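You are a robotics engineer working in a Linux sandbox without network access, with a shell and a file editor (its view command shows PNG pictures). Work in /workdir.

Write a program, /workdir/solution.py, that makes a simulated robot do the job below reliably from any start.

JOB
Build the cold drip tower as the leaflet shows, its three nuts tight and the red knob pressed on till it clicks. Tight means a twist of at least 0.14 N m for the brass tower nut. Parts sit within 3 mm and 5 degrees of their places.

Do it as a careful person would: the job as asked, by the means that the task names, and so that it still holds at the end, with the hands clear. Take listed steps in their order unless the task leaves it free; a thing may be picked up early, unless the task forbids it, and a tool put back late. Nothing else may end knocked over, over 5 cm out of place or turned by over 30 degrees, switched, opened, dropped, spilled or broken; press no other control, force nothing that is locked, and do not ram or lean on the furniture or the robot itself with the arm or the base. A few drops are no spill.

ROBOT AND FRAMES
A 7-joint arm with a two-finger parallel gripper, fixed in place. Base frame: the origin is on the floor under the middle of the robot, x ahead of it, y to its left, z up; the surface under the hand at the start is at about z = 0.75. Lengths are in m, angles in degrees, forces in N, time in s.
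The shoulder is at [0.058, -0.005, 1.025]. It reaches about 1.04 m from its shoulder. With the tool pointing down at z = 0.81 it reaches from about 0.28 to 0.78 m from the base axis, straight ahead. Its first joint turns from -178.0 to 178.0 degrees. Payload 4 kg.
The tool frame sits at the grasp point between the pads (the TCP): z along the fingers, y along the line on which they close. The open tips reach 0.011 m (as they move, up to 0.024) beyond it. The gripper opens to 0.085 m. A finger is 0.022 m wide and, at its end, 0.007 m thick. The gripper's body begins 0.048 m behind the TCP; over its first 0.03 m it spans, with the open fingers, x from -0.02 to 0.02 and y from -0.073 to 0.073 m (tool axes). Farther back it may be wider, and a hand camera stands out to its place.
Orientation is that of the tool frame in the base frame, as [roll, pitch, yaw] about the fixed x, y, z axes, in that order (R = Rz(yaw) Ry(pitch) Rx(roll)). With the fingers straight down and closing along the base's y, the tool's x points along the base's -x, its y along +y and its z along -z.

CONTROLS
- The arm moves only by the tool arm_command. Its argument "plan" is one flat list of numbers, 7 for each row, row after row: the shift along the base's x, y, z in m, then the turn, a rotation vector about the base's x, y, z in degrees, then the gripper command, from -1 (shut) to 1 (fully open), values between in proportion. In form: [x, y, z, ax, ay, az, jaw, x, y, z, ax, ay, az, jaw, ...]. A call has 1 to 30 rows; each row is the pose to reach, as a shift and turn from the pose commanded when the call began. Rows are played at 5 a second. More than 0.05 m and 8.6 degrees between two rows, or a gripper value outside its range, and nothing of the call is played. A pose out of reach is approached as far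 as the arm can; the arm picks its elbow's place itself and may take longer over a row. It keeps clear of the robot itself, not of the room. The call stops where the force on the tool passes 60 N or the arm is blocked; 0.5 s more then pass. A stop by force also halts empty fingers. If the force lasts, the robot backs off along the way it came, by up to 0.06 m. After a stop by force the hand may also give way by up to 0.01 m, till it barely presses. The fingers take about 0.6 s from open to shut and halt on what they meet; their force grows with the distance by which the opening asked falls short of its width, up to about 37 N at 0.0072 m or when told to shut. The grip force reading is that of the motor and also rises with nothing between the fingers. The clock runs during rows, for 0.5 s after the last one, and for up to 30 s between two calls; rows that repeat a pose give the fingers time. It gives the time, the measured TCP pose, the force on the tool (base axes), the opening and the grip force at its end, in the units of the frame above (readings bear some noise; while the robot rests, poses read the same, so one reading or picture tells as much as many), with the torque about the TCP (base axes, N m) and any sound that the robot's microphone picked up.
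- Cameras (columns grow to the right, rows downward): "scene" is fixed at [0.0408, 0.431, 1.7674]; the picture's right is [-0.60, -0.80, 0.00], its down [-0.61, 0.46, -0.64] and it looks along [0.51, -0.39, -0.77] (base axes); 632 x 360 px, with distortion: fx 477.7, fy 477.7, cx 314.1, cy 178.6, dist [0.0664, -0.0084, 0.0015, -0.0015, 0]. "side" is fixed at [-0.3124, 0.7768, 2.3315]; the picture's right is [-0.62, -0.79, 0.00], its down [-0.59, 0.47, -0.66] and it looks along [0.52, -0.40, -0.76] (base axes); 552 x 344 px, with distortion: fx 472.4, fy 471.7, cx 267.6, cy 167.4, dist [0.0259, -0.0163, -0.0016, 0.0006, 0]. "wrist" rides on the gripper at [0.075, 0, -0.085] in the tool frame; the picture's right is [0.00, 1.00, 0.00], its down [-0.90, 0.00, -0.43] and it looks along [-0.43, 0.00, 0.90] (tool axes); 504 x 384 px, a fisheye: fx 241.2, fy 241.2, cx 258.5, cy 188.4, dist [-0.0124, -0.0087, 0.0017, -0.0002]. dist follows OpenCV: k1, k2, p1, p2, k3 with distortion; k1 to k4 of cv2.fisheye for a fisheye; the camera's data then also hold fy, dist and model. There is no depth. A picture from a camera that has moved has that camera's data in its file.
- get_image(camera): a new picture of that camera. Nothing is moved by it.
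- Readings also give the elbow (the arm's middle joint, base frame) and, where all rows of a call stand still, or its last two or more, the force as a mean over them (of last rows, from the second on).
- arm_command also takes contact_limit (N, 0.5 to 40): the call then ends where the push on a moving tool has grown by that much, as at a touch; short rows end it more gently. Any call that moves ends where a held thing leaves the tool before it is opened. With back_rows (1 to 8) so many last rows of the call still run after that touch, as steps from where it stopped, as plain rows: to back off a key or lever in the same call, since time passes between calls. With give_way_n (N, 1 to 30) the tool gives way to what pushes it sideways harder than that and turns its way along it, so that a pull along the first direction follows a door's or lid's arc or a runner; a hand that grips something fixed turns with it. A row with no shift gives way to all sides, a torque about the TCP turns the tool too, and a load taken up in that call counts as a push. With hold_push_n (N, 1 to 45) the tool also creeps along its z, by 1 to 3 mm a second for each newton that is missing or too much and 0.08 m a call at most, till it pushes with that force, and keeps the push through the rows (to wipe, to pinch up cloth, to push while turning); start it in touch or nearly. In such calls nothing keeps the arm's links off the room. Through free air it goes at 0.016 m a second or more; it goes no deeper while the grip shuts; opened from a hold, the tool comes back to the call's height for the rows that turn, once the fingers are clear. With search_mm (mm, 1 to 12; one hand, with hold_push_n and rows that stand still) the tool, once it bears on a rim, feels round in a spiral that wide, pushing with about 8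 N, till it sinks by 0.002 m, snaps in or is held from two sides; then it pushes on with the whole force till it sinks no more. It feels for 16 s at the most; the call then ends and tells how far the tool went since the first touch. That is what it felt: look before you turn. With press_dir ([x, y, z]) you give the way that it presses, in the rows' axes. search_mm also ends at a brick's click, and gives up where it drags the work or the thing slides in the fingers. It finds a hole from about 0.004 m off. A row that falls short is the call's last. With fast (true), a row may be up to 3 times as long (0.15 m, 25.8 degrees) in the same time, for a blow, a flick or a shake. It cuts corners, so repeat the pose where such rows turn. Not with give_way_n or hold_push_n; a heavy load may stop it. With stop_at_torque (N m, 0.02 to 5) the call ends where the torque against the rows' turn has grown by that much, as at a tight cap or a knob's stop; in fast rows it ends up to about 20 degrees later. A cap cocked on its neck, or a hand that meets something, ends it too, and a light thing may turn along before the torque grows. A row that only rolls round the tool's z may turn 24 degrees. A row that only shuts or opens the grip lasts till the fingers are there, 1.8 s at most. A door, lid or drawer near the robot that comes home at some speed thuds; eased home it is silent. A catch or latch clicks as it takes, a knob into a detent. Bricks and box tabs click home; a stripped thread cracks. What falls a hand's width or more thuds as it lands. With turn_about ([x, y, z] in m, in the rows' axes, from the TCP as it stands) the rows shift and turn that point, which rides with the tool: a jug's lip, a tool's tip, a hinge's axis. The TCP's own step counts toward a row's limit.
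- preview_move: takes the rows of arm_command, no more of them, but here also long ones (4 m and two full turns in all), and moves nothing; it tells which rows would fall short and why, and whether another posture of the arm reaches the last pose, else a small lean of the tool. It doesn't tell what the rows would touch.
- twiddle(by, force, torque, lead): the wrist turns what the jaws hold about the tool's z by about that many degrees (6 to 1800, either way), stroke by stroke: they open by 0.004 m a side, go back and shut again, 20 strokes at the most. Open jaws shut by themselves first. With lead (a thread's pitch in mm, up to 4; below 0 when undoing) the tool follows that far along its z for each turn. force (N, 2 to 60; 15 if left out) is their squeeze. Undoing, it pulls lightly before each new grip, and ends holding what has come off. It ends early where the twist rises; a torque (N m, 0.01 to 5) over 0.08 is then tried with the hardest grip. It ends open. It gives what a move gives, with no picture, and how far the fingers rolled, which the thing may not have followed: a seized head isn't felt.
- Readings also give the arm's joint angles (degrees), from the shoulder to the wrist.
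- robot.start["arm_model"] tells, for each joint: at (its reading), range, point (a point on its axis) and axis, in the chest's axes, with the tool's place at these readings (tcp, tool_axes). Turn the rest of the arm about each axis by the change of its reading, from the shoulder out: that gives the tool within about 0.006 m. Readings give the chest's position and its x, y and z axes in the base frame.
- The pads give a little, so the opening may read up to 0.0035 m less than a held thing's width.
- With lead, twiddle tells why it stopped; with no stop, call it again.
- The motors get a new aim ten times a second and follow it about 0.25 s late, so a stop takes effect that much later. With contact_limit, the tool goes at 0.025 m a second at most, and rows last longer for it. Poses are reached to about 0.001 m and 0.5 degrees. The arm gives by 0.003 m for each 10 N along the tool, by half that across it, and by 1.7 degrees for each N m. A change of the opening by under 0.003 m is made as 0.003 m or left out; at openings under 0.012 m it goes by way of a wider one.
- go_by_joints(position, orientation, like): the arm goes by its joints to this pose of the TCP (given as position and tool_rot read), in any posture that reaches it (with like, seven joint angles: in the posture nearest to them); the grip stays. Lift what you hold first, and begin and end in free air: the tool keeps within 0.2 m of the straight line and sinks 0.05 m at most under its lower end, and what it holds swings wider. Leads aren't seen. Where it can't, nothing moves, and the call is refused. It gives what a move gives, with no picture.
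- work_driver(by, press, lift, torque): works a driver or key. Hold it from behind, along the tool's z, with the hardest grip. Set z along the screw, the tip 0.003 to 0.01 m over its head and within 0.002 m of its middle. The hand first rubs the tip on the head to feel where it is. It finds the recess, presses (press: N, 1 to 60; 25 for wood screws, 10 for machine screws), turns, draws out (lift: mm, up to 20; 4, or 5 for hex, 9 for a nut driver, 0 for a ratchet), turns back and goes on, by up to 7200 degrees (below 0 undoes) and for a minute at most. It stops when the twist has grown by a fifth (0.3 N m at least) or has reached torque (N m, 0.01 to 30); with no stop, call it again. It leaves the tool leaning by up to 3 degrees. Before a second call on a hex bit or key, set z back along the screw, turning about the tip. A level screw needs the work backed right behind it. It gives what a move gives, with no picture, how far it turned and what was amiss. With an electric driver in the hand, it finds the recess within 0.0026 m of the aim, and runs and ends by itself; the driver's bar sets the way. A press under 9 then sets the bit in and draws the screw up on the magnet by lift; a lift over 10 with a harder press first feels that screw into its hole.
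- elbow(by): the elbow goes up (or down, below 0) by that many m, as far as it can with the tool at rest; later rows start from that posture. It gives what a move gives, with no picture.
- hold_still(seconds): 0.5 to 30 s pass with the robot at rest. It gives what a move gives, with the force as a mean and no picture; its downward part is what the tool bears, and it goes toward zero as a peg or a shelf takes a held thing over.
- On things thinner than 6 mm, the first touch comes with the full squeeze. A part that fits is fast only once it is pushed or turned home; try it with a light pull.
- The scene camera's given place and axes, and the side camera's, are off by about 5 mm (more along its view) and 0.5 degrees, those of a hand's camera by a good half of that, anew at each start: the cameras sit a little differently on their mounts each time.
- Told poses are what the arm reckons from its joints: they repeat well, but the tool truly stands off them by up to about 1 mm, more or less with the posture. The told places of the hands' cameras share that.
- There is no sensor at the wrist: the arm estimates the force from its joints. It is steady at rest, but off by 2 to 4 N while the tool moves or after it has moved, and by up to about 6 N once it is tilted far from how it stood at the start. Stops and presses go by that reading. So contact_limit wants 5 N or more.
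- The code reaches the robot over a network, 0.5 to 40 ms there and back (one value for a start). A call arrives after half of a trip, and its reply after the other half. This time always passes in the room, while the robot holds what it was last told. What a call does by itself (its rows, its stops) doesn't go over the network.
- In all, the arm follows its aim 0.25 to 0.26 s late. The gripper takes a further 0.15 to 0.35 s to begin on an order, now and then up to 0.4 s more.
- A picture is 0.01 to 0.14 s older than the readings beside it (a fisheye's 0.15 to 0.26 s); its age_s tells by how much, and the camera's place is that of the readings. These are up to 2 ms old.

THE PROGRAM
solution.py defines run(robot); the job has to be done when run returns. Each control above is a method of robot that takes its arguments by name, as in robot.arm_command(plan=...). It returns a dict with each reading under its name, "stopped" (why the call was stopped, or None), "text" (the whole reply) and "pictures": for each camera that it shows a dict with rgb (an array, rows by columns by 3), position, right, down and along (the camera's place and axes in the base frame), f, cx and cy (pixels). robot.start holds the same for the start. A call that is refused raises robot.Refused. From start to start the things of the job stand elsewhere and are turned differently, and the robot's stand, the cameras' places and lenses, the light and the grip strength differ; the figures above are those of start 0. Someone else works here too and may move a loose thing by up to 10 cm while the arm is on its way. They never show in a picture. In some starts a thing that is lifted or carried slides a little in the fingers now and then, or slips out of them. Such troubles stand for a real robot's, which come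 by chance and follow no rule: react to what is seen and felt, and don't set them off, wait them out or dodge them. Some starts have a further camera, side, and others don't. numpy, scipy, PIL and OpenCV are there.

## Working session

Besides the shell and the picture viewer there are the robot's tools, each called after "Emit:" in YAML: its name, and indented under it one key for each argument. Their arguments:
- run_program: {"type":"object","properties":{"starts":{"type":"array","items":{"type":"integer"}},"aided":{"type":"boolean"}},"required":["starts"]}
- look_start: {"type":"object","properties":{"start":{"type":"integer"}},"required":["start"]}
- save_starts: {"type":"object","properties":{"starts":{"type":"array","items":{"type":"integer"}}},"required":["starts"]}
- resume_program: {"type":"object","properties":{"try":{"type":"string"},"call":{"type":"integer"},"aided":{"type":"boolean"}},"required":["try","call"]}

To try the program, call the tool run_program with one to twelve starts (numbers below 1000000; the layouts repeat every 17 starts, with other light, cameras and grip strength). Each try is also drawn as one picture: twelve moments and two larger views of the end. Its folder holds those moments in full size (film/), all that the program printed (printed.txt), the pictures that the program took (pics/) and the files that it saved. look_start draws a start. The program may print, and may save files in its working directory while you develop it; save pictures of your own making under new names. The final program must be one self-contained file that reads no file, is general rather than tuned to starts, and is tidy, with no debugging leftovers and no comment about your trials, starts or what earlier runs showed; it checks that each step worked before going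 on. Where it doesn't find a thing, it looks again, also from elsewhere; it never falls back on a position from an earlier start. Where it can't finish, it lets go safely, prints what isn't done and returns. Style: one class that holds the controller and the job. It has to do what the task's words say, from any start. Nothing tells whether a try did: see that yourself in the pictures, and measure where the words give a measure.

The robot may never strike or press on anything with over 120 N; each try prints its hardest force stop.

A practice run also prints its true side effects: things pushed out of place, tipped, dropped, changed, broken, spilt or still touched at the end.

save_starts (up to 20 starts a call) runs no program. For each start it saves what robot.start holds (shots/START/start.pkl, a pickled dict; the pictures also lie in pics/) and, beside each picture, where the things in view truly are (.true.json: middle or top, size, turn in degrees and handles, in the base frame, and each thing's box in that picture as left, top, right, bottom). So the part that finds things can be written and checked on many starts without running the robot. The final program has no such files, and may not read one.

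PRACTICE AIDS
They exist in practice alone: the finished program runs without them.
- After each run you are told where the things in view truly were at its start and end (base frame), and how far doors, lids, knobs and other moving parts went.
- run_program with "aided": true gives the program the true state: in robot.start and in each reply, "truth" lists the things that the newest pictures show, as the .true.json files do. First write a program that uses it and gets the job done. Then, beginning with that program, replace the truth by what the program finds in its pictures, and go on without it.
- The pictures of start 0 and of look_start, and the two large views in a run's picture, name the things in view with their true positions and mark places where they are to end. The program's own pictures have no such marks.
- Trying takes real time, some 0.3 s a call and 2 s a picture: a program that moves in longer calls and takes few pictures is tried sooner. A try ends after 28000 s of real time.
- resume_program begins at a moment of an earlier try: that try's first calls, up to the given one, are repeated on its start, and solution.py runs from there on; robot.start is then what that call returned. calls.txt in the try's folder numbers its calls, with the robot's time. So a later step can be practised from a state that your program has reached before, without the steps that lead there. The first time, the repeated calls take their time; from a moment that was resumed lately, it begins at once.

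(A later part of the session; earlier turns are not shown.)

Emit:
run_program:
  starts: [0,17,9,10,11,12,13,14,15,16]
  aided: true

```text
start 0: the program crashed; ended at 197 s after 135 calls; force stops 0; side effects: none; picture: runs/021_start0/film.png
truly, at the start (base frame, m): tower base middle [0.655, -0.029, 0.877], turned -90.0 degrees; wooden pillar middle [0.491, 0.282, 0.81], turned -86.0 degrees; wooden pillar middle [0.543, 0.285, 0.81], turned -86.0 degrees; wooden pillar middle [0.494, 0.232, 0.81], turned -86.0 degrees; ring shelf middle [0.709, 0.169, 0.756], turned 1.0 degrees; wooden pillar middle [0.546, 0.235, 0.81], turned -86.0 degrees; wooden pillar middle [0.498, 0.182, 0.81], turned -86.0 degrees; wooden pillar middle [0.55, 0.185, 0.81], turned -86.0 degrees; ring shelf middle [0.883, 0.308, 0.756], turned -63.0 degrees; banded carafe middle [0.804, 0.046, 0.785], turned 158.0 degrees; carafe funnel middle [0.446, -0.01, 0.758], turned 152.0 degrees; amber grounds glass middle [0.502, -0.301, 0.781], turned -12.0 degrees; steel filter middle [0.379, -0.431, 0.777], turned -137.0 degrees; spreader dish middle [0.492, -0.166, 0.757], turned -172.0 degrees; blue water glass middle [0.723, -0.485, 0.789], turned 110.0 degrees; valve needle middle [0.527, 0.136, 0.812], turned -86.0 degrees
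truly, at the end (base frame, m): tower base middle [0.655, -0.029, 0.877], turned -90.0 degrees; wooden pillar middle [0.491, 0.282, 0.81], turned -86.0 degrees; wooden pillar middle [0.543, 0.285, 0.81], turned -86.0 degrees; wooden pillar middle [0.494, 0.232, 0.81], turned -86.0 degrees; ring shelf middle [0.709, 0.169, 0.756], turned 1.0 degrees; wooden pillar middle [0.546, 0.235, 0.81], turned -86.0 degrees; wooden pillar middle [0.498, 0.182, 0.81], turned -86.0 degrees; wooden pillar middle [0.55, 0.185, 0.81], turned -86.0 degrees; ring shelf middle [0.883, 0.308, 0.756], turned -63.0 degrees; banded carafe middle [0.804, 0.046, 0.785], turned 158.0 degrees; carafe funnel middle [0.446, -0.01, 0.758], turned 152.0 degrees; amber grounds glass middle [0.502, -0.301, 0.781], turned -12.0 degrees; spreader dish middle [0.492, -0.166, 0.757], turned -172.0 degrees; blue water glass middle [0.723, -0.485, 0.789], turned 110.0 degrees; valve needle middle [0.527, 0.136, 0.812], turned -86.0 degrees; wooden lid middle [0.677, -0.239, 0.758], turned 154.0 degrees
      posture off [-48.  -2. -39.  -1. -13.   2.  15.] goal [ 45.  -9.   0. 114.  -0.  50.   0.] [-0.04   0.047 -0.003] [-0.     0.     0.001]
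      posture off [ 17.   4.  52.   2. -36.   5.  17.] goal [  -3.   42.    0.   42.    0.   96. -150.] [ 0.019  0.089 -0.025] [ 0.  0. -0.]
      posture off [-13.   4. -41.  -1.  29.   3. -13.] goal [-3. 42.  0. 42.  0. 96. 75.] [ 0.007 -0.069 -0.019] [-0.     0.001  0.   ]
skip carafe
skip carafe
skip carafe
skip carafe
skip carafe
skip carafe
      posture off [ 10.   2.  29.   1. -27.   3.  13.] goal [  13.   63.   -0.   48.    0.   69. -130.] [-0.014  0.065 -0.013] [0. 0. 0.]
      posture off [-10.   3. -29.  -1.  28.   3. -13.] goal [13. 63. -0. 48.  0. 69. 65.] [ 0.017 -0.062 -0.018] [0.001 0.    0.001]
      posture off [ 28.   5.  45.   2. -29.   5.  25.] goal [  16.   32.    0.   91.    0.   56. -130.] [-0.025  0.116 -0.024] [-0.    -0.001 -0.001]
      posture off [-19.   4. -30.  -1.  20.   3. -17.] goal [16. 32.  0. 91.  0. 56.  0.] [ 0.027 -0.075 -0.014] [ 0.     0.    -0.001]
      posture off [-14.   3. -23.  -1.  15.   2. -13.] goal [16. 32.  0. 91.  0. 56. 65.] [ 0.021 -0.056 -0.009] [0.    0.001 0.001]
      posture off [ 28.   5.  53.   1. -23.   4.  18.] goal [   2.   24.    0.   62.   -0.   94. -130.] [ 0.012  0.096 -0.018] [ 0. -0. -0.]
skip knob
skip knob
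skip knob
      posture off [-27.   8. -46.  -1.  28.   5. -23.] goal [ 1. 29. -0. 86.  0. 65. 65.] [ 0.018 -0.114 -0.029] [ 0.    -0.001  0.001]
Traceback (most recent call last):
  File "solution.py", line 473, in run
    R = aim(a + h, float(lean)); view(t.p + UP * (KINDS[k][1] + .035) - .012 * level(a + h) * (lean > 0), R, k)
                                 ~~~~^^^^^^^^^^^^^^^^^^^^^^^^^^^^^^^^^^^^^^^^^^^^^^^^^^^^^^^^^^^^^^^^^^^^^^^^^^
  File "solution.py", line 463, in view
    e.travel(q[0]); e.rest(); e.snap(tag)
    ~~~~~~~~^^^^^^
  File "solution.py", line 291, in travel
    raise RuntimeError("no free way for the arm")
RuntimeError: no free way for the arm

start 17: the program crashed; ended at 183 s after 128 calls; force stops 0; side effects: none; picture: runs/021_start17/film.png
truly, at the start (base frame, m): tower base middle [0.655, -0.029, 0.877], turned -90.0 degrees; wooden pillar middle [0.491, 0.281, 0.81], turned -86.0 degrees; wooden pillar middle [0.543, 0.285, 0.81], turned -86.0 degrees; wooden pillar middle [0.495, 0.232, 0.81], turned -86.0 degrees; ring shelf middle [0.709, 0.169, 0.756], turned 1.0 degrees; wooden pillar middle [0.546, 0.235, 0.81], turned -86.0 degrees; wooden pillar middle [0.498, 0.182, 0.81], turned -86.0 degrees; wooden pillar middle [0.55, 0.185, 0.81], turned -86.0 degrees; ring shelf middle [0.883, 0.308, 0.756], turned -64.0 degrees; banded carafe middle [0.804, 0.046, 0.785], turned 158.0 degrees; carafe funnel middle [0.446, -0.01, 0.758], turned 152.0 degrees; amber grounds glass middle [0.502, -0.301, 0.781], turned -12.0 degrees; steel filter middle [0.378, -0.431, 0.777], turned -137.0 degrees; spreader dish middle [0.492, -0.166, 0.757], turned -172.0 degrees; blue water glass middle [0.723, -0.485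, 0.789], turned 110.0 degrees; valve needle middle [0.527, 0.136, 0.812], turned -86.0 degrees
truly, at the end (base frame, m): tower base middle [0.655, -0.029, 0.877], turned -90.0 degrees; wooden pillar middle [0.491, 0.281, 0.81], turned -86.0 degrees; wooden pillar middle [0.543, 0.285, 0.81], turned -86.0 degrees; wooden pillar middle [0.495, 0.232, 0.81], turned -86.0 degrees; ring shelf middle [0.709, 0.169, 0.756], turned 1.0 degrees; wooden pillar middle [0.546, 0.235, 0.81], turned -86.0 degrees; wooden pillar middle [0.498, 0.182, 0.81], turned -86.0 degrees; wooden pillar middle [0.55, 0.185, 0.81], turned -86.0 degrees; ring shelf middle [0.883, 0.308, 0.756], turned -64.0 degrees; banded carafe middle [0.804, 0.046, 0.785], turned 158.0 degrees; carafe funnel middle [0.446, -0.01, 0.758], turned 152.0 degrees; amber grounds glass middle [0.502, -0.301, 0.781], turned -12.0 degrees; steel filter middle [0.378, -0.431, 0.777], turned -137.0 degrees; spreader dish middle [0.492, -0.166, 0.757], turned -172.0 degrees; blue water glass middle [0.723, -0.485, 0.789], turned 110.0 degrees; valve needle middle [0.527, 0.136, 0.812], turned -86.0 degrees
      posture off [-62.  -4. -48.  -1. -18.   3.  20.] goal [ 75.  -9.   0. 114.  -0.  50.   0.] [-0.085  0.034 -0.007] [ 0.     0.001 -0.   ]
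      posture off [ 41.   2.  51.   2. -17.   2.  15.] goal [-43.  10.   0.  94.  -0.  51.   0.] [ 0.045  0.044 -0.005] [-0.001  0.    -0.   ]
      posture off [-12.   4. -39.  -0.  27.   2. -12.] goal [ -3.  42.  -0.  42.  -0.  96. 150.] [ 0.006 -0.066 -0.017] [ 0.  0. -0.]
skip carafe
skip carafe
skip carafe
skip carafe
skip carafe
skip carafe
      posture off [ 15.   3.  48.   2. -32.   3.  13.] goal [  13.   39.   -0.   36.    0.  105. -130.] [-0.006  0.072 -0.015] [-0.  0. -0.]
      posture off [-10.   4. -30.  -1.  28.   3. -12.] goal [13. 63. -0. 48.  0. 69. 65.] [ 0.018 -0.064 -0.021] [-0.    -0.    -0.001]
      posture off [ 27.   5.  44.   1. -29.   6.  25.] goal [  16.   32.    0.   91.   -0.   56. -130.] [-0.023  0.115 -0.025] [ 0.001 -0.     0.001]
      posture off [-19.   4. -30.  -1.  20.   3. -17.] goal [16. 32. -0. 91. -0. 56.  0.] [ 0.028 -0.074 -0.014] [ 0.     0.    -0.001]
      posture off [-23.   6. -38.  -1.  26.   5. -22.] goal [ 16.  32.   0.  91.  -0.  56. 130.] [ 0.037 -0.093 -0.023] [0.    0.001 0.001]
      posture off [ 33.   9.  67.   2. -31.   7.  24.] goal [   2.   24.    0.   62.   -0.   94. -130.] [ 0.025  0.128 -0.035] [0. 0. 0.]
skip knob
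skip knob
skip knob
Traceback (most recent call last):
  File "solution.py", line 473, in run
    R = aim(a + h, float(lean)); view(t.p + UP * (KINDS[k][1] + .035) - .012 * level(a + h) * (lean > 0), R, k)
                                 ~~~~^^^^^^^^^^^^^^^^^^^^^^^^^^^^^^^^^^^^^^^^^^^^^^^^^^^^^^^^^^^^^^^^^^^^^^^^^^
  File "solution.py", line 463, in view
    e.travel(q[0]); e.rest(); e.snap(tag)
    ~~~~~~~~^^^^^^
  File "solution.py", line 291, in travel
    raise RuntimeError("no free way for the arm")
RuntimeError: no free way for the arm

start 9: the program ran to its end; ended at 80 s after 62 calls; force stops 0; side effects: none; picture: runs/021_start9/film.png
truly, at the start (base frame, m): tower base middle [0.615, -0.117, 0.877], turned -81.0 degrees; wooden pillar middle [0.571, 0.222, 0.81], turned -91.0 degrees; wooden pillar middle [0.623, 0.221, 0.81], turned -91.0 degrees; wooden pillar middle [0.57, 0.172, 0.81], turned -91.0 degrees; ring shelf middle [0.401, 0.213, 0.756], turned -36.0 degrees; wooden pillar middle [0.622, 0.171, 0.81], turned -91.0 degrees; wooden pillar middle [0.569, 0.122, 0.81], turned -91.0 degrees; wooden pillar middle [0.621, 0.121, 0.81], turned -91.0 degrees; ring shelf middle [0.819, 0.058, 0.756], turned 163.0 degrees; banded carafe middle [0.8, -0.13, 0.785], turned -118.0 degrees; carafe funnel middle [0.54, -0.556, 0.758], turned -100.0 degrees; amber grounds glass middle [0.552, -0.305, 0.781], turned 41.0 degrees; steel filter middle [0.495, -0.453, 0.777], turned -174.0 degrees; spreader dish middle [0.561, -0.662, 0.757], turned 122.0 degrees; blue water glass middle [0.674, -0.527, 0.789], turned 174.0 degrees; valve needle middle [0.594, 0.074, 0.812], turned -91.0 degrees
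truly, at the end (base frame, m): tower base middle [0.615, -0.117, 0.877], turned -81.0 degrees; wooden pillar middle [0.571, 0.222, 0.81], turned -91.0 degrees; wooden pillar middle [0.623, 0.221, 0.81], turned -91.0 degrees; wooden pillar middle [0.57, 0.172, 0.81], turned -91.0 degrees; ring shelf middle [0.401, 0.213, 0.756], turned -36.0 degrees; wooden pillar middle [0.622, 0.171, 0.81], turned -91.0 degrees; wooden pillar middle [0.569, 0.122, 0.81], turned -91.0 degrees; wooden pillar middle [0.621, 0.121, 0.81], turned -91.0 degrees; ring shelf middle [0.819, 0.058, 0.756], turned 163.0 degrees; banded carafe middle [0.8, -0.13, 0.785], turned -118.0 degrees; carafe funnel middle [0.54, -0.556, 0.758], turned -100.0 degrees; amber grounds glass middle [0.552, -0.305, 0.781], turned 41.0 degrees; steel filter middle [0.495, -0.453, 0.777], turned -174.0 degrees; spreader dish middle [0.561, -0.662, 0.757], turned 122.0 degrees; blue water glass middle [0.674, -0.527, 0.789], turned 174.0 degrees; valve needle middle [0.594, 0.074, 0.812], turned -91.0 degrees
      posture off [-62.  -5. -48.  -1. -19.   3.  21.] goal [ 75.  -9.   0. 114.  -0.  50.   0.] [-0.086  0.034 -0.008] [-0. -0.  0.]
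      posture off [ 43.   3.  54.   1. -19.   3.  17.] goal [-52.  10.   0.  94.  -0.  51.   0.] [ 0.059  0.038 -0.006] [ 0.001 -0.     0.001]
      posture off [-18.   6. -46.  -1.  30.   4. -16.] goal [-12.  37.   0.  52.  -0.  92. 150.] [-0.003 -0.089 -0.026] [ 0. -0. -0.]

start 10: the program ran to its end; ended at 72 s after 60 calls; force stops 0; side effects: none; picture: runs/021_start10/film.png
truly, at the start (base frame, m): tower base middle [0.484, -0.436, 0.877], turned -128.0 degrees; wooden pillar middle [0.608, -0.149, 0.81], turned -157.0 degrees; wooden pillar middle [0.628, -0.197, 0.81], turned -157.0 degrees; wooden pillar middle [0.561, -0.168, 0.81], turned -157.0 degrees; ring shelf middle [0.697, -0.055, 0.756], turned 34.0 degrees; wooden pillar middle [0.582, -0.216, 0.81], turned -157.0 degrees; wooden pillar middle [0.515, -0.188, 0.81], turned -157.0 degrees; wooden pillar middle [0.535, -0.236, 0.81], turned -157.0 degrees; ring shelf middle [0.802, -0.331, 0.756], turned 0.0 degrees; banded carafe middle [0.319, -0.492, 0.785], turned -124.0 degrees; carafe funnel middle [0.164, -0.629, 0.758], turned 166.0 degrees; amber grounds glass middle [0.326, -0.708, 0.781], turned -104.0 degrees; steel filter middle [0.339, -0.602, 0.777], turned -121.0 degrees; spreader dish middle [0.027, -0.639, 0.757], turned 107.0 degrees; blue water glass middle [0.232, -0.767, 0.789], turned 167.0 degrees; valve needle middle [0.481, -0.23, 0.812], turned -157.0 degrees
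truly, at the end (base frame, m): tower base middle [0.484, -0.436, 0.877], turned -128.0 degrees; wooden pillar middle [0.608, -0.149, 0.81], turned -157.0 degrees; wooden pillar middle [0.628, -0.197, 0.81], turned -157.0 degrees; wooden pillar middle [0.561, -0.168, 0.81], turned -157.0 degrees; ring shelf middle [0.697, -0.055, 0.756], turned 34.0 degrees; wooden pillar middle [0.582, -0.216, 0.81], turned -157.0 degrees; wooden pillar middle [0.515, -0.188, 0.81], turned -157.0 degrees; wooden pillar middle [0.535, -0.236, 0.81], turned -157.0 degrees; ring shelf middle [0.802, -0.331, 0.756], turned 0.0 degrees; banded carafe middle [0.319, -0.492, 0.785], turned -124.0 degrees; carafe funnel middle [0.164, -0.629, 0.758], turned 166.0 degrees; amber grounds glass middle [0.326, -0.708, 0.781], turned -104.0 degrees; steel filter middle [0.339, -0.602, 0.777], turned -121.0 degrees; spreader dish middle [0.027, -0.639, 0.757], turned 107.0 degrees; blue water glass middle [0.232, -0.767, 0.789], turned 167.0 degrees; valve needle middle [0.481, -0.23, 0.812], turned -157.0 degrees
      posture off [-61.  -4. -47.  -1. -18.   3.  20.] goal [ 45.  -9.   0. 114.  -0.  50.   0.] [-0.054  0.069 -0.006] [0.001 0.001 0.   ]
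      posture off [ 39.   2.  49.   1. -16.   1.  14.] goal [-66.  10.   0.  94.  -0.  51.   0.] [ 0.056  0.02  -0.004] [ 0.001 -0.001 -0.001]

start 11: the program ran to its end; ended at 73 s after 61 calls; force stops 0; side effects: none; picture: runs/021_start11/film.png
truly, at the start (base frame, m): tower base middle [0.344, -0.308, 0.877], turned -131.0 degrees; wooden pillar middle [0.504, -0.111, 0.81], turned -101.0 degrees; wooden pillar middle [0.555, -0.121, 0.81], turned -101.0 degrees; wooden pillar middle [0.495, -0.16, 0.81], turned -101.0 degrees; ring shelf middle [0.779, -0.122, 0.756], turned 89.0 degrees; wooden pillar middle [0.546, -0.17, 0.81], turned -101.0 degrees; wooden pillar middle [0.485, -0.209, 0.81], turned -101.0 degrees; wooden pillar middle [0.536, -0.219, 0.81], turned -101.0 degrees; ring shelf middle [0.685, -0.375, 0.756], turned 161.0 degrees; banded carafe middle [0.249, -0.43, 0.785], turned 29.0 degrees; carafe funnel middle [0.079, -0.395, 0.758], turned -70.0 degrees; amber grounds glass middle [0.31, -0.527, 0.781], turned -135.0 degrees; steel filter middle [0.203, -0.848, 0.777], turned -178.0 degrees; spreader dish middle [0.409, -0.571, 0.757], turned -98.0 degrees; blue water glass middle [-0.003, -0.476, 0.789], turned -164.0 degrees; valve needle middle [0.502, -0.261, 0.812], turned -101.0 degrees
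truly, at the end (base frame, m): tower base middle [0.344, -0.308, 0.877], turned -131.0 degrees; wooden pillar middle [0.504, -0.111, 0.81], turned -101.0 degrees; wooden pillar middle [0.555, -0.121, 0.81], turned -101.0 degrees; wooden pillar middle [0.495, -0.16, 0.81], turned -101.0 degrees; ring shelf middle [0.779, -0.122, 0.756], turned 89.0 degrees; wooden pillar middle [0.546, -0.17, 0.81], turned -101.0 degrees; wooden pillar middle [0.485, -0.209, 0.81], turned -101.0 degrees; wooden pillar middle [0.536, -0.219, 0.81], turned -101.0 degrees; ring shelf middle [0.685, -0.375, 0.756], turned 161.0 degrees; banded carafe middle [0.249, -0.43, 0.785], turned 29.0 degrees; carafe funnel middle [0.079, -0.395, 0.758], turned -70.0 degrees; amber grounds glass middle [0.31, -0.527, 0.781], turned -135.0 degrees; steel filter middle [0.203, -0.848, 0.777], turned -178.0 degrees; spreader dish middle [0.409, -0.571, 0.757], turned -98.0 degrees; blue water glass middle [-0.003, -0.476, 0.789], turned -164.0 degrees; valve needle middle [0.502, -0.261, 0.812], turned -101.0 degrees
      posture off [-56.  -3. -44.  -1. -16.   2.  18.] goal [ 15.  -9.   0. 114.  -0.  50.   0.] [-0.014  0.077 -0.005] [0. 0. 0.]
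      posture off [ 41.   3.  52.   1. -17.   2.  16.] goal [-107.   10.    0.   94.   -0.   51.    0.] [ 0.061 -0.026 -0.006] [-0.    -0.001 -0.001]
      posture off [-29.   5. -41.  -1.  13.   1. -12.] goal [-47.  15.   0.  86.  -0.  79.  75.] [-0.045 -0.051 -0.009] [0. 0. 0.]

start 12: the program ran to its end; ended at 77 s after 62 calls; force stops 0; side effects: none; picture: runs/021_start12/film.png
truly, at the start (base frame, m): tower base middle [0.647, -0.388, 0.877], turned 50.0 degrees; wooden pillar middle [0.608, -0.171, 0.81], turned -138.0 degrees; wooden pillar middle [0.643, -0.21, 0.81], turned -138.0 degrees; wooden pillar middle [0.571, -0.205, 0.81], turned -138.0 degrees; ring shelf middle [0.476, -0.034, 0.756], turned 45.0 degrees; wooden pillar middle [0.605, -0.243, 0.81], turned -138.0 degrees; wooden pillar middle [0.533, -0.238, 0.81], turned -138.0 degrees; wooden pillar middle [0.568, -0.277, 0.81], turned -138.0 degrees; ring shelf middle [0.776, -0.108, 0.756], turned -14.0 degrees; banded carafe middle [0.357, -0.505, 0.785], turned 86.0 degrees; carafe funnel middle [0.342, -0.3, 0.758], turned 44.0 degrees; amber grounds glass middle [0.118, -0.357, 0.781], turned 130.0 degrees; steel filter middle [0.288, -0.574, 0.777], turned -110.0 degrees; spreader dish middle [0.128, -0.549, 0.757], turned -50.0 degrees; blue water glass middle [0.209, -0.764, 0.789], turned -91.0 degrees; valve needle middle [0.515, -0.289, 0.812], turned -138.0 degrees
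truly, at the end (base frame, m): tower base middle [0.647, -0.388, 0.877], turned 50.0 degrees; wooden pillar middle [0.608, -0.171, 0.81], turned -138.0 degrees; wooden pillar middle [0.643, -0.21, 0.81], turned -138.0 degrees; wooden pillar middle [0.571, -0.205, 0.81], turned -138.0 degrees; ring shelf middle [0.476, -0.034, 0.756], turned 45.0 degrees; wooden pillar middle [0.605, -0.243, 0.81], turned -138.0 degrees; wooden pillar middle [0.533, -0.238, 0.81], turned -138.0 degrees; wooden pillar middle [0.568, -0.277, 0.81], turned -138.0 degrees; ring shelf middle [0.776, -0.108, 0.756], turned -14.0 degrees; banded carafe middle [0.357, -0.505, 0.785], turned 86.0 degrees; carafe funnel middle [0.342, -0.3, 0.758], turned 44.0 degrees; amber grounds glass middle [0.118, -0.357, 0.781], turned 130.0 degrees; steel filter middle [0.288, -0.574, 0.777], turned -110.0 degrees; spreader dish middle [0.128, -0.549, 0.757], turned -50.0 degrees; blue water glass middle [0.209, -0.764, 0.789], turned -91.0 degrees; valve needle middle [0.515, -0.289, 0.812], turned -138.0 degrees
      posture off [ 73. -12.  52.   1.  30.   6. -31.] goal [-105.   -9.    0.  114.   -0.   50.    0.] [-0.138  0.007 -0.021] [-0.001 -0.    -0.001]
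      posture off [-61.  -4. -47.  -1. -18.   3.  21.] goal [ 15.  -9.   0. 114.  -0.  50.   0.] [-0.014  0.09  -0.007] [-0.001  0.     0.   ]
      posture off [ 16.   4.  53.   2. -37.   5.  16.] goal [ -34.   43.    0.   40.   -0.   97. -150.] [ 0.06   0.064 -0.026] [-0.001 -0.001  0.   ]
      posture off [-12.   4. -38.  -1.  27.   2. -11.] goal [-34.  43.   0.  40.  -0.  97.  75.] [-0.026 -0.058 -0.018] [ 0.    -0.    -0.001]

start 13: the program ran to its end; ended at 80 s after 64 calls; force stops 0; side effects: none; picture: runs/021_start13/film.png
truly, at the start (base frame, m): tower base middle [0.487, -0.002, 0.877], turned 0.0 degrees; wooden pillar middle [0.423, 0.268, 0.81], turned -78.0 degrees; wooden pillar middle [0.474, 0.279, 0.81], turned -78.0 degrees; wooden pillar middle [0.433, 0.219, 0.81], turned -78.0 degrees; ring shelf middle [0.398, 0.429, 0.756], turned -98.0 degrees; wooden pillar middle [0.484, 0.23, 0.81], turned -78.0 degrees; wooden pillar middle [0.443, 0.17, 0.81], turned -78.0 degrees; wooden pillar middle [0.494, 0.181, 0.81], turned -78.0 degrees; ring shelf middle [0.792, 0.229, 0.756], turned 21.0 degrees; banded carafe middle [0.731, -0.12, 0.785], turned -57.0 degrees; carafe funnel middle [0.564, -0.205, 0.758], turned -97.0 degrees; amber grounds glass middle [0.466, -0.27, 0.781], turned 125.0 degrees; steel filter middle [0.554, -0.483, 0.777], turned 108.0 degrees; spreader dish middle [0.573, -0.344, 0.757], turned 30.0 degrees; blue water glass middle [0.696, -0.427, 0.789], turned -74.0 degrees; valve needle middle [0.479, 0.129, 0.812], turned -78.0 degrees
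truly, at the end (base frame, m): tower base middle [0.487, -0.002, 0.877], turned 0.0 degrees; wooden pillar middle [0.423, 0.268, 0.81], turned -78.0 degrees; wooden pillar middle [0.474, 0.279, 0.81], turned -78.0 degrees; wooden pillar middle [0.433, 0.219, 0.81], turned -78.0 degrees; ring shelf middle [0.398, 0.429, 0.756], turned -98.0 degrees; wooden pillar middle [0.484, 0.23, 0.81], turned -78.0 degrees; wooden pillar middle [0.443, 0.17, 0.81], turned -78.0 degrees; wooden pillar middle [0.494, 0.181, 0.81], turned -78.0 degrees; ring shelf middle [0.792, 0.229, 0.756], turned 21.0 degrees; banded carafe middle [0.731, -0.12, 0.785], turned -57.0 degrees; carafe funnel middle [0.564, -0.205, 0.758], turned -97.0 degrees; amber grounds glass middle [0.466, -0.27, 0.781], turned 125.0 degrees; steel filter middle [0.554, -0.483, 0.777], turned 108.0 degrees; spreader dish middle [0.573, -0.344, 0.757], turned 30.0 degrees; blue water glass middle [0.696, -0.427, 0.789], turned -74.0 degrees; valve needle middle [0.479, 0.129, 0.812], turned -78.0 degrees
      posture off [-61.  -4. -47.  -1. -19.   3.  21.] goal [-15.  -9.   0. 114.  -0.  50.   0.] [ 0.033  0.085 -0.007] [ 0.001 -0.     0.   ]
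      posture off [-48.  -2. -39.  -1. -13.   1.  15.] goal [ 75.  -9.   0. 114.  -0.  50.   0.] [-0.06   0.021 -0.003] [0. 0. 0.]
      posture off [ 40.   3.  51.   1. -16.   2.  15.] goal [-40.  10.   0.  94.  -0.  51.   0.] [ 0.045  0.045 -0.005] [ 0.    -0.001  0.   ]
      posture off [-34.   7. -51.  -1.  18.   3. -17.] goal [ -0.  16.   0.  85.  -0.  79. 150.] [ 0.012 -0.091 -0.016] [0. 0. 0.]

start 14: the program ran to its end; ended at 76 s after 62 calls; force stops 0; side effects: none; picture: runs/021_start14/film.png
truly, at the start (base frame, m): tower base middle [0.474, -0.409, 0.877], turned -136.0 degrees; wooden pillar middle [0.635, -0.116, 0.81], turned -155.0 degrees; wooden pillar middle [0.657, -0.164, 0.81], turned -155.0 degrees; wooden pillar middle [0.59, -0.137, 0.81], turned -155.0 degrees; ring shelf middle [0.758, -0.004, 0.756], turned 148.0 degrees; wooden pillar middle [0.611, -0.184, 0.81], turned -155.0 degrees; wooden pillar middle [0.544, -0.158, 0.81], turned -155.0 degrees; wooden pillar middle [0.566, -0.205, 0.81], turned -155.0 degrees; ring shelf middle [0.825, -0.363, 0.756], turned -94.0 degrees; banded carafe middle [0.391, -0.229, 0.785], turned 154.0 degrees; carafe funnel middle [0.377, -0.531, 0.758], turned -155.0 degrees; amber grounds glass middle [0.32, -0.291, 0.781], turned -26.0 degrees; steel filter middle [0.188, -0.602, 0.777], turned 33.0 degrees; spreader dish middle [0.199, -0.429, 0.757], turned -47.0 degrees; blue water glass middle [0.283, -0.637, 0.789], turned -168.0 degrees; valve needle middle [0.511, -0.202, 0.812], turned -155.0 degrees
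truly, at the end (base frame, m): tower base middle [0.474, -0.409, 0.877], turned -136.0 degrees; wooden pillar middle [0.635, -0.116, 0.81], turned -155.0 degrees; wooden pillar middle [0.657, -0.164, 0.81], turned -155.0 degrees; wooden pillar middle [0.59, -0.137, 0.81], turned -155.0 degrees; ring shelf middle [0.758, -0.004, 0.756], turned 148.0 degrees; wooden pillar middle [0.611, -0.184, 0.81], turned -155.0 degrees; wooden pillar middle [0.544, -0.158, 0.81], turned -155.0 degrees; wooden pillar middle [0.566, -0.205, 0.81], turned -155.0 degrees; ring shelf middle [0.825, -0.363, 0.756], turned -94.0 degrees; banded carafe middle [0.391, -0.229, 0.785], turned 154.0 degrees; carafe funnel middle [0.377, -0.531, 0.758], turned -155.0 degrees; amber grounds glass middle [0.32, -0.291, 0.781], turned -26.0 degrees; steel filter middle [0.188, -0.602, 0.777], turned 33.0 degrees; spreader dish middle [0.199, -0.429, 0.757], turned -47.0 degrees; blue water glass middle [0.283, -0.637, 0.789], turned -168.0 degrees; valve needle middle [0.511, -0.202, 0.812], turned -155.0 degrees
      posture off [ 56.  -6.  43.   1.  19.   3. -20.] goal [-105.   -9.    0.  114.   -0.   50.    0.] [-0.087  0.01  -0.008] [-0.  0.  0.]
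      posture off [-62.  -5. -48.  -1. -19.   3.  21.] goal [ 15.  -9.   0. 114.  -0.  50.   0.] [-0.014  0.093 -0.008] [0. 0. 0.]
      posture off [ 40.   3.  51.   1. -16.   2.  15.] goal [-105.   10.    0.   94.   -0.   51.    0.] [ 0.06  -0.023 -0.005] [ 0.001 -0.001 -0.   ]
      posture off [-12.   4. -34.  -1.  23.   2. -12.] goal [-45.  40.   0.  47.  -0.  94.  75.] [-0.036 -0.049 -0.015] [-0.     0.001  0.   ]

start 15: the program ran to its end; ended at 77 s after 61 calls; force stops 0; side effects: none; picture: runs/021_start15/film.png
truly, at the start (base frame, m): tower base middle [0.385, -0.47, 0.877], turned -135.0 degrees; wooden pillar middle [0.526, -0.213, 0.81], turned -150.0 degrees; wooden pillar middle [0.552, -0.258, 0.81], turned -150.0 degrees; wooden pillar middle [0.483, -0.238, 0.81], turned -150.0 degrees; ring shelf middle [0.543, -0.049, 0.756], turned 159.0 degrees; wooden pillar middle [0.509, -0.283, 0.81], turned -150.0 degrees; wooden pillar middle [0.439, -0.263, 0.81], turned -150.0 degrees; wooden pillar middle [0.465, -0.308, 0.81], turned -150.0 degrees; ring shelf middle [0.674, -0.504, 0.756], turned -29.0 degrees; banded carafe middle [0.224, -0.593, 0.785], turned -62.0 degrees; carafe funnel middle [0.313, -0.26, 0.758], turned -34.0 degrees; amber grounds glass middle [0.071, -0.47, 0.781], turned 137.0 degrees; steel filter middle [0.046, -0.593, 0.777], turned 26.0 degrees; spreader dish middle [0.026, -0.74, 0.757], turned -13.0 degrees; blue water glass middle [0.162, -0.694, 0.789], turned -55.0 degrees; valve needle middle [0.411, -0.309, 0.812], turned -150.0 degrees
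truly, at the end (base frame, m): tower base middle [0.385, -0.47, 0.877], turned -135.0 degrees; wooden pillar middle [0.526, -0.213, 0.81], turned -150.0 degrees; wooden pillar middle [0.552, -0.258, 0.81], turned -150.0 degrees; wooden pillar middle [0.483, -0.238, 0.81], turned -150.0 degrees; ring shelf middle [0.543, -0.049, 0.756], turned 159.0 degrees; wooden pillar middle [0.509, -0.283, 0.81], turned -150.0 degrees; wooden pillar middle [0.439, -0.263, 0.81], turned -150.0 degrees; wooden pillar middle [0.465, -0.308, 0.81], turned -150.0 degrees; ring shelf middle [0.674, -0.504, 0.756], turned -29.0 degrees; banded carafe middle [0.224, -0.593, 0.785], turned -62.0 degrees; carafe funnel middle [0.313, -0.26, 0.758], turned -34.0 degrees; amber grounds glass middle [0.071, -0.47, 0.781], turned 137.0 degrees; steel filter middle [0.046, -0.593, 0.777], turned 26.0 degrees; spreader dish middle [0.026, -0.74, 0.757], turned -13.0 degrees; blue water glass middle [0.162, -0.694, 0.789], turned -55.0 degrees; valve needle middle [0.411, -0.309, 0.812], turned -150.0 degrees
      posture off [-60.  -4. -47.  -1. -18.   3.  20.] goal [ 45.  -9.   0. 114.  -0.  50.   0.] [-0.053  0.068 -0.006] [0.001 0.001 0.   ]
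      posture off [ 42.   3.  53.   1. -17.   2.  15.] goal [-75.  10.   0.  94.  -0.  51.   0.] [ 0.066  0.011 -0.006] [-0. -0.  0.]
      posture off [-13.   4. -33.  -1.  21.   2. -11.] goal [-55.  38.   0.  50.  -0.  92. 150.] [-0.045 -0.043 -0.015] [ 0. -0.  0.]

start 16: the program ran to its end; ended at 73 s after 61 calls; force stops 0; side effects: none; picture: runs/021_start16/film.png
truly, at the start (base frame, m): tower base middle [0.463, -0.414, 0.877], turned -135.0 degrees; wooden pillar middle [0.64, -0.175, 0.81], turned -162.0 degrees; wooden pillar middle [0.656, -0.224, 0.81], turned -162.0 degrees; wooden pillar middle [0.592, -0.19, 0.81], turned -162.0 degrees; ring shelf middle [0.597, 0.062, 0.756], turned -117.0 degrees; wooden pillar middle [0.608, -0.24, 0.81], turned -162.0 degrees; wooden pillar middle [0.545, -0.206, 0.81], turned -162.0 degrees; wooden pillar middle [0.561, -0.255, 0.81], turned -162.0 degrees; ring shelf middle [0.749, -0.34, 0.756], turned -145.0 degrees; banded carafe middle [0.148, -0.358, 0.785], turned 159.0 degrees; carafe funnel middle [0.268, -0.592, 0.758], turned -164.0 degrees; amber grounds glass middle [0.395, -0.563, 0.781], turned -72.0 degrees; steel filter middle [0.238, -0.801, 0.777], turned 16.0 degrees; spreader dish middle [0.236, -0.435, 0.757], turned -170.0 degrees; blue water glass middle [0.224, -0.681, 0.789], turned 133.0 degrees; valve needle middle [0.507, -0.245, 0.812], turned -162.0 degrees
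truly, at the end (base frame, m): tower base middle [0.463, -0.414, 0.877], turned -135.0 degrees; wooden pillar middle [0.64, -0.175, 0.81], turned -162.0 degrees; wooden pillar middle [0.656, -0.224, 0.81], turned -162.0 degrees; wooden pillar middle [0.592, -0.19, 0.81], turned -162.0 degrees; ring shelf middle [0.597, 0.062, 0.756], turned -117.0 degrees; wooden pillar middle [0.608, -0.24, 0.81], turned -162.0 degrees; wooden pillar middle [0.545, -0.206, 0.81], turned -162.0 degrees; wooden pillar middle [0.561, -0.255, 0.81], turned -162.0 degrees; ring shelf middle [0.749, -0.34, 0.756], turned -145.0 degrees; banded carafe middle [0.148, -0.358, 0.785], turned 159.0 degrees; carafe funnel middle [0.268, -0.592, 0.758], turned -164.0 degrees; amber grounds glass middle [0.395, -0.563, 0.781], turned -72.0 degrees; steel filter middle [0.238, -0.801, 0.777], turned 16.0 degrees; spreader dish middle [0.236, -0.435, 0.757], turned -170.0 degrees; blue water glass middle [0.224, -0.681, 0.789], turned 133.0 degrees; valve needle middle [0.507, -0.245, 0.812], turned -162.0 degrees
      posture off [-54.  -3. -42.  -1. -15.   2.  17.] goal [ 15.  -9.   0. 114.  -0.  50.   0.] [-0.014  0.073 -0.005] [-0.     0.001 -0.   ]
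      posture off [ 40.   2.  51.   1. -17.   2.  16.] goal [-106.   10.    0.   94.   -0.   51.    0.] [ 0.059 -0.021 -0.005] [-0.  0. -0.]
      posture off [-13.   4. -34.  -1.  22.   3. -11.] goal [-46.  39.   0.  48.  -0.  93.  75.] [-0.038 -0.05  -0.015] [-0. -0. -0.]
```

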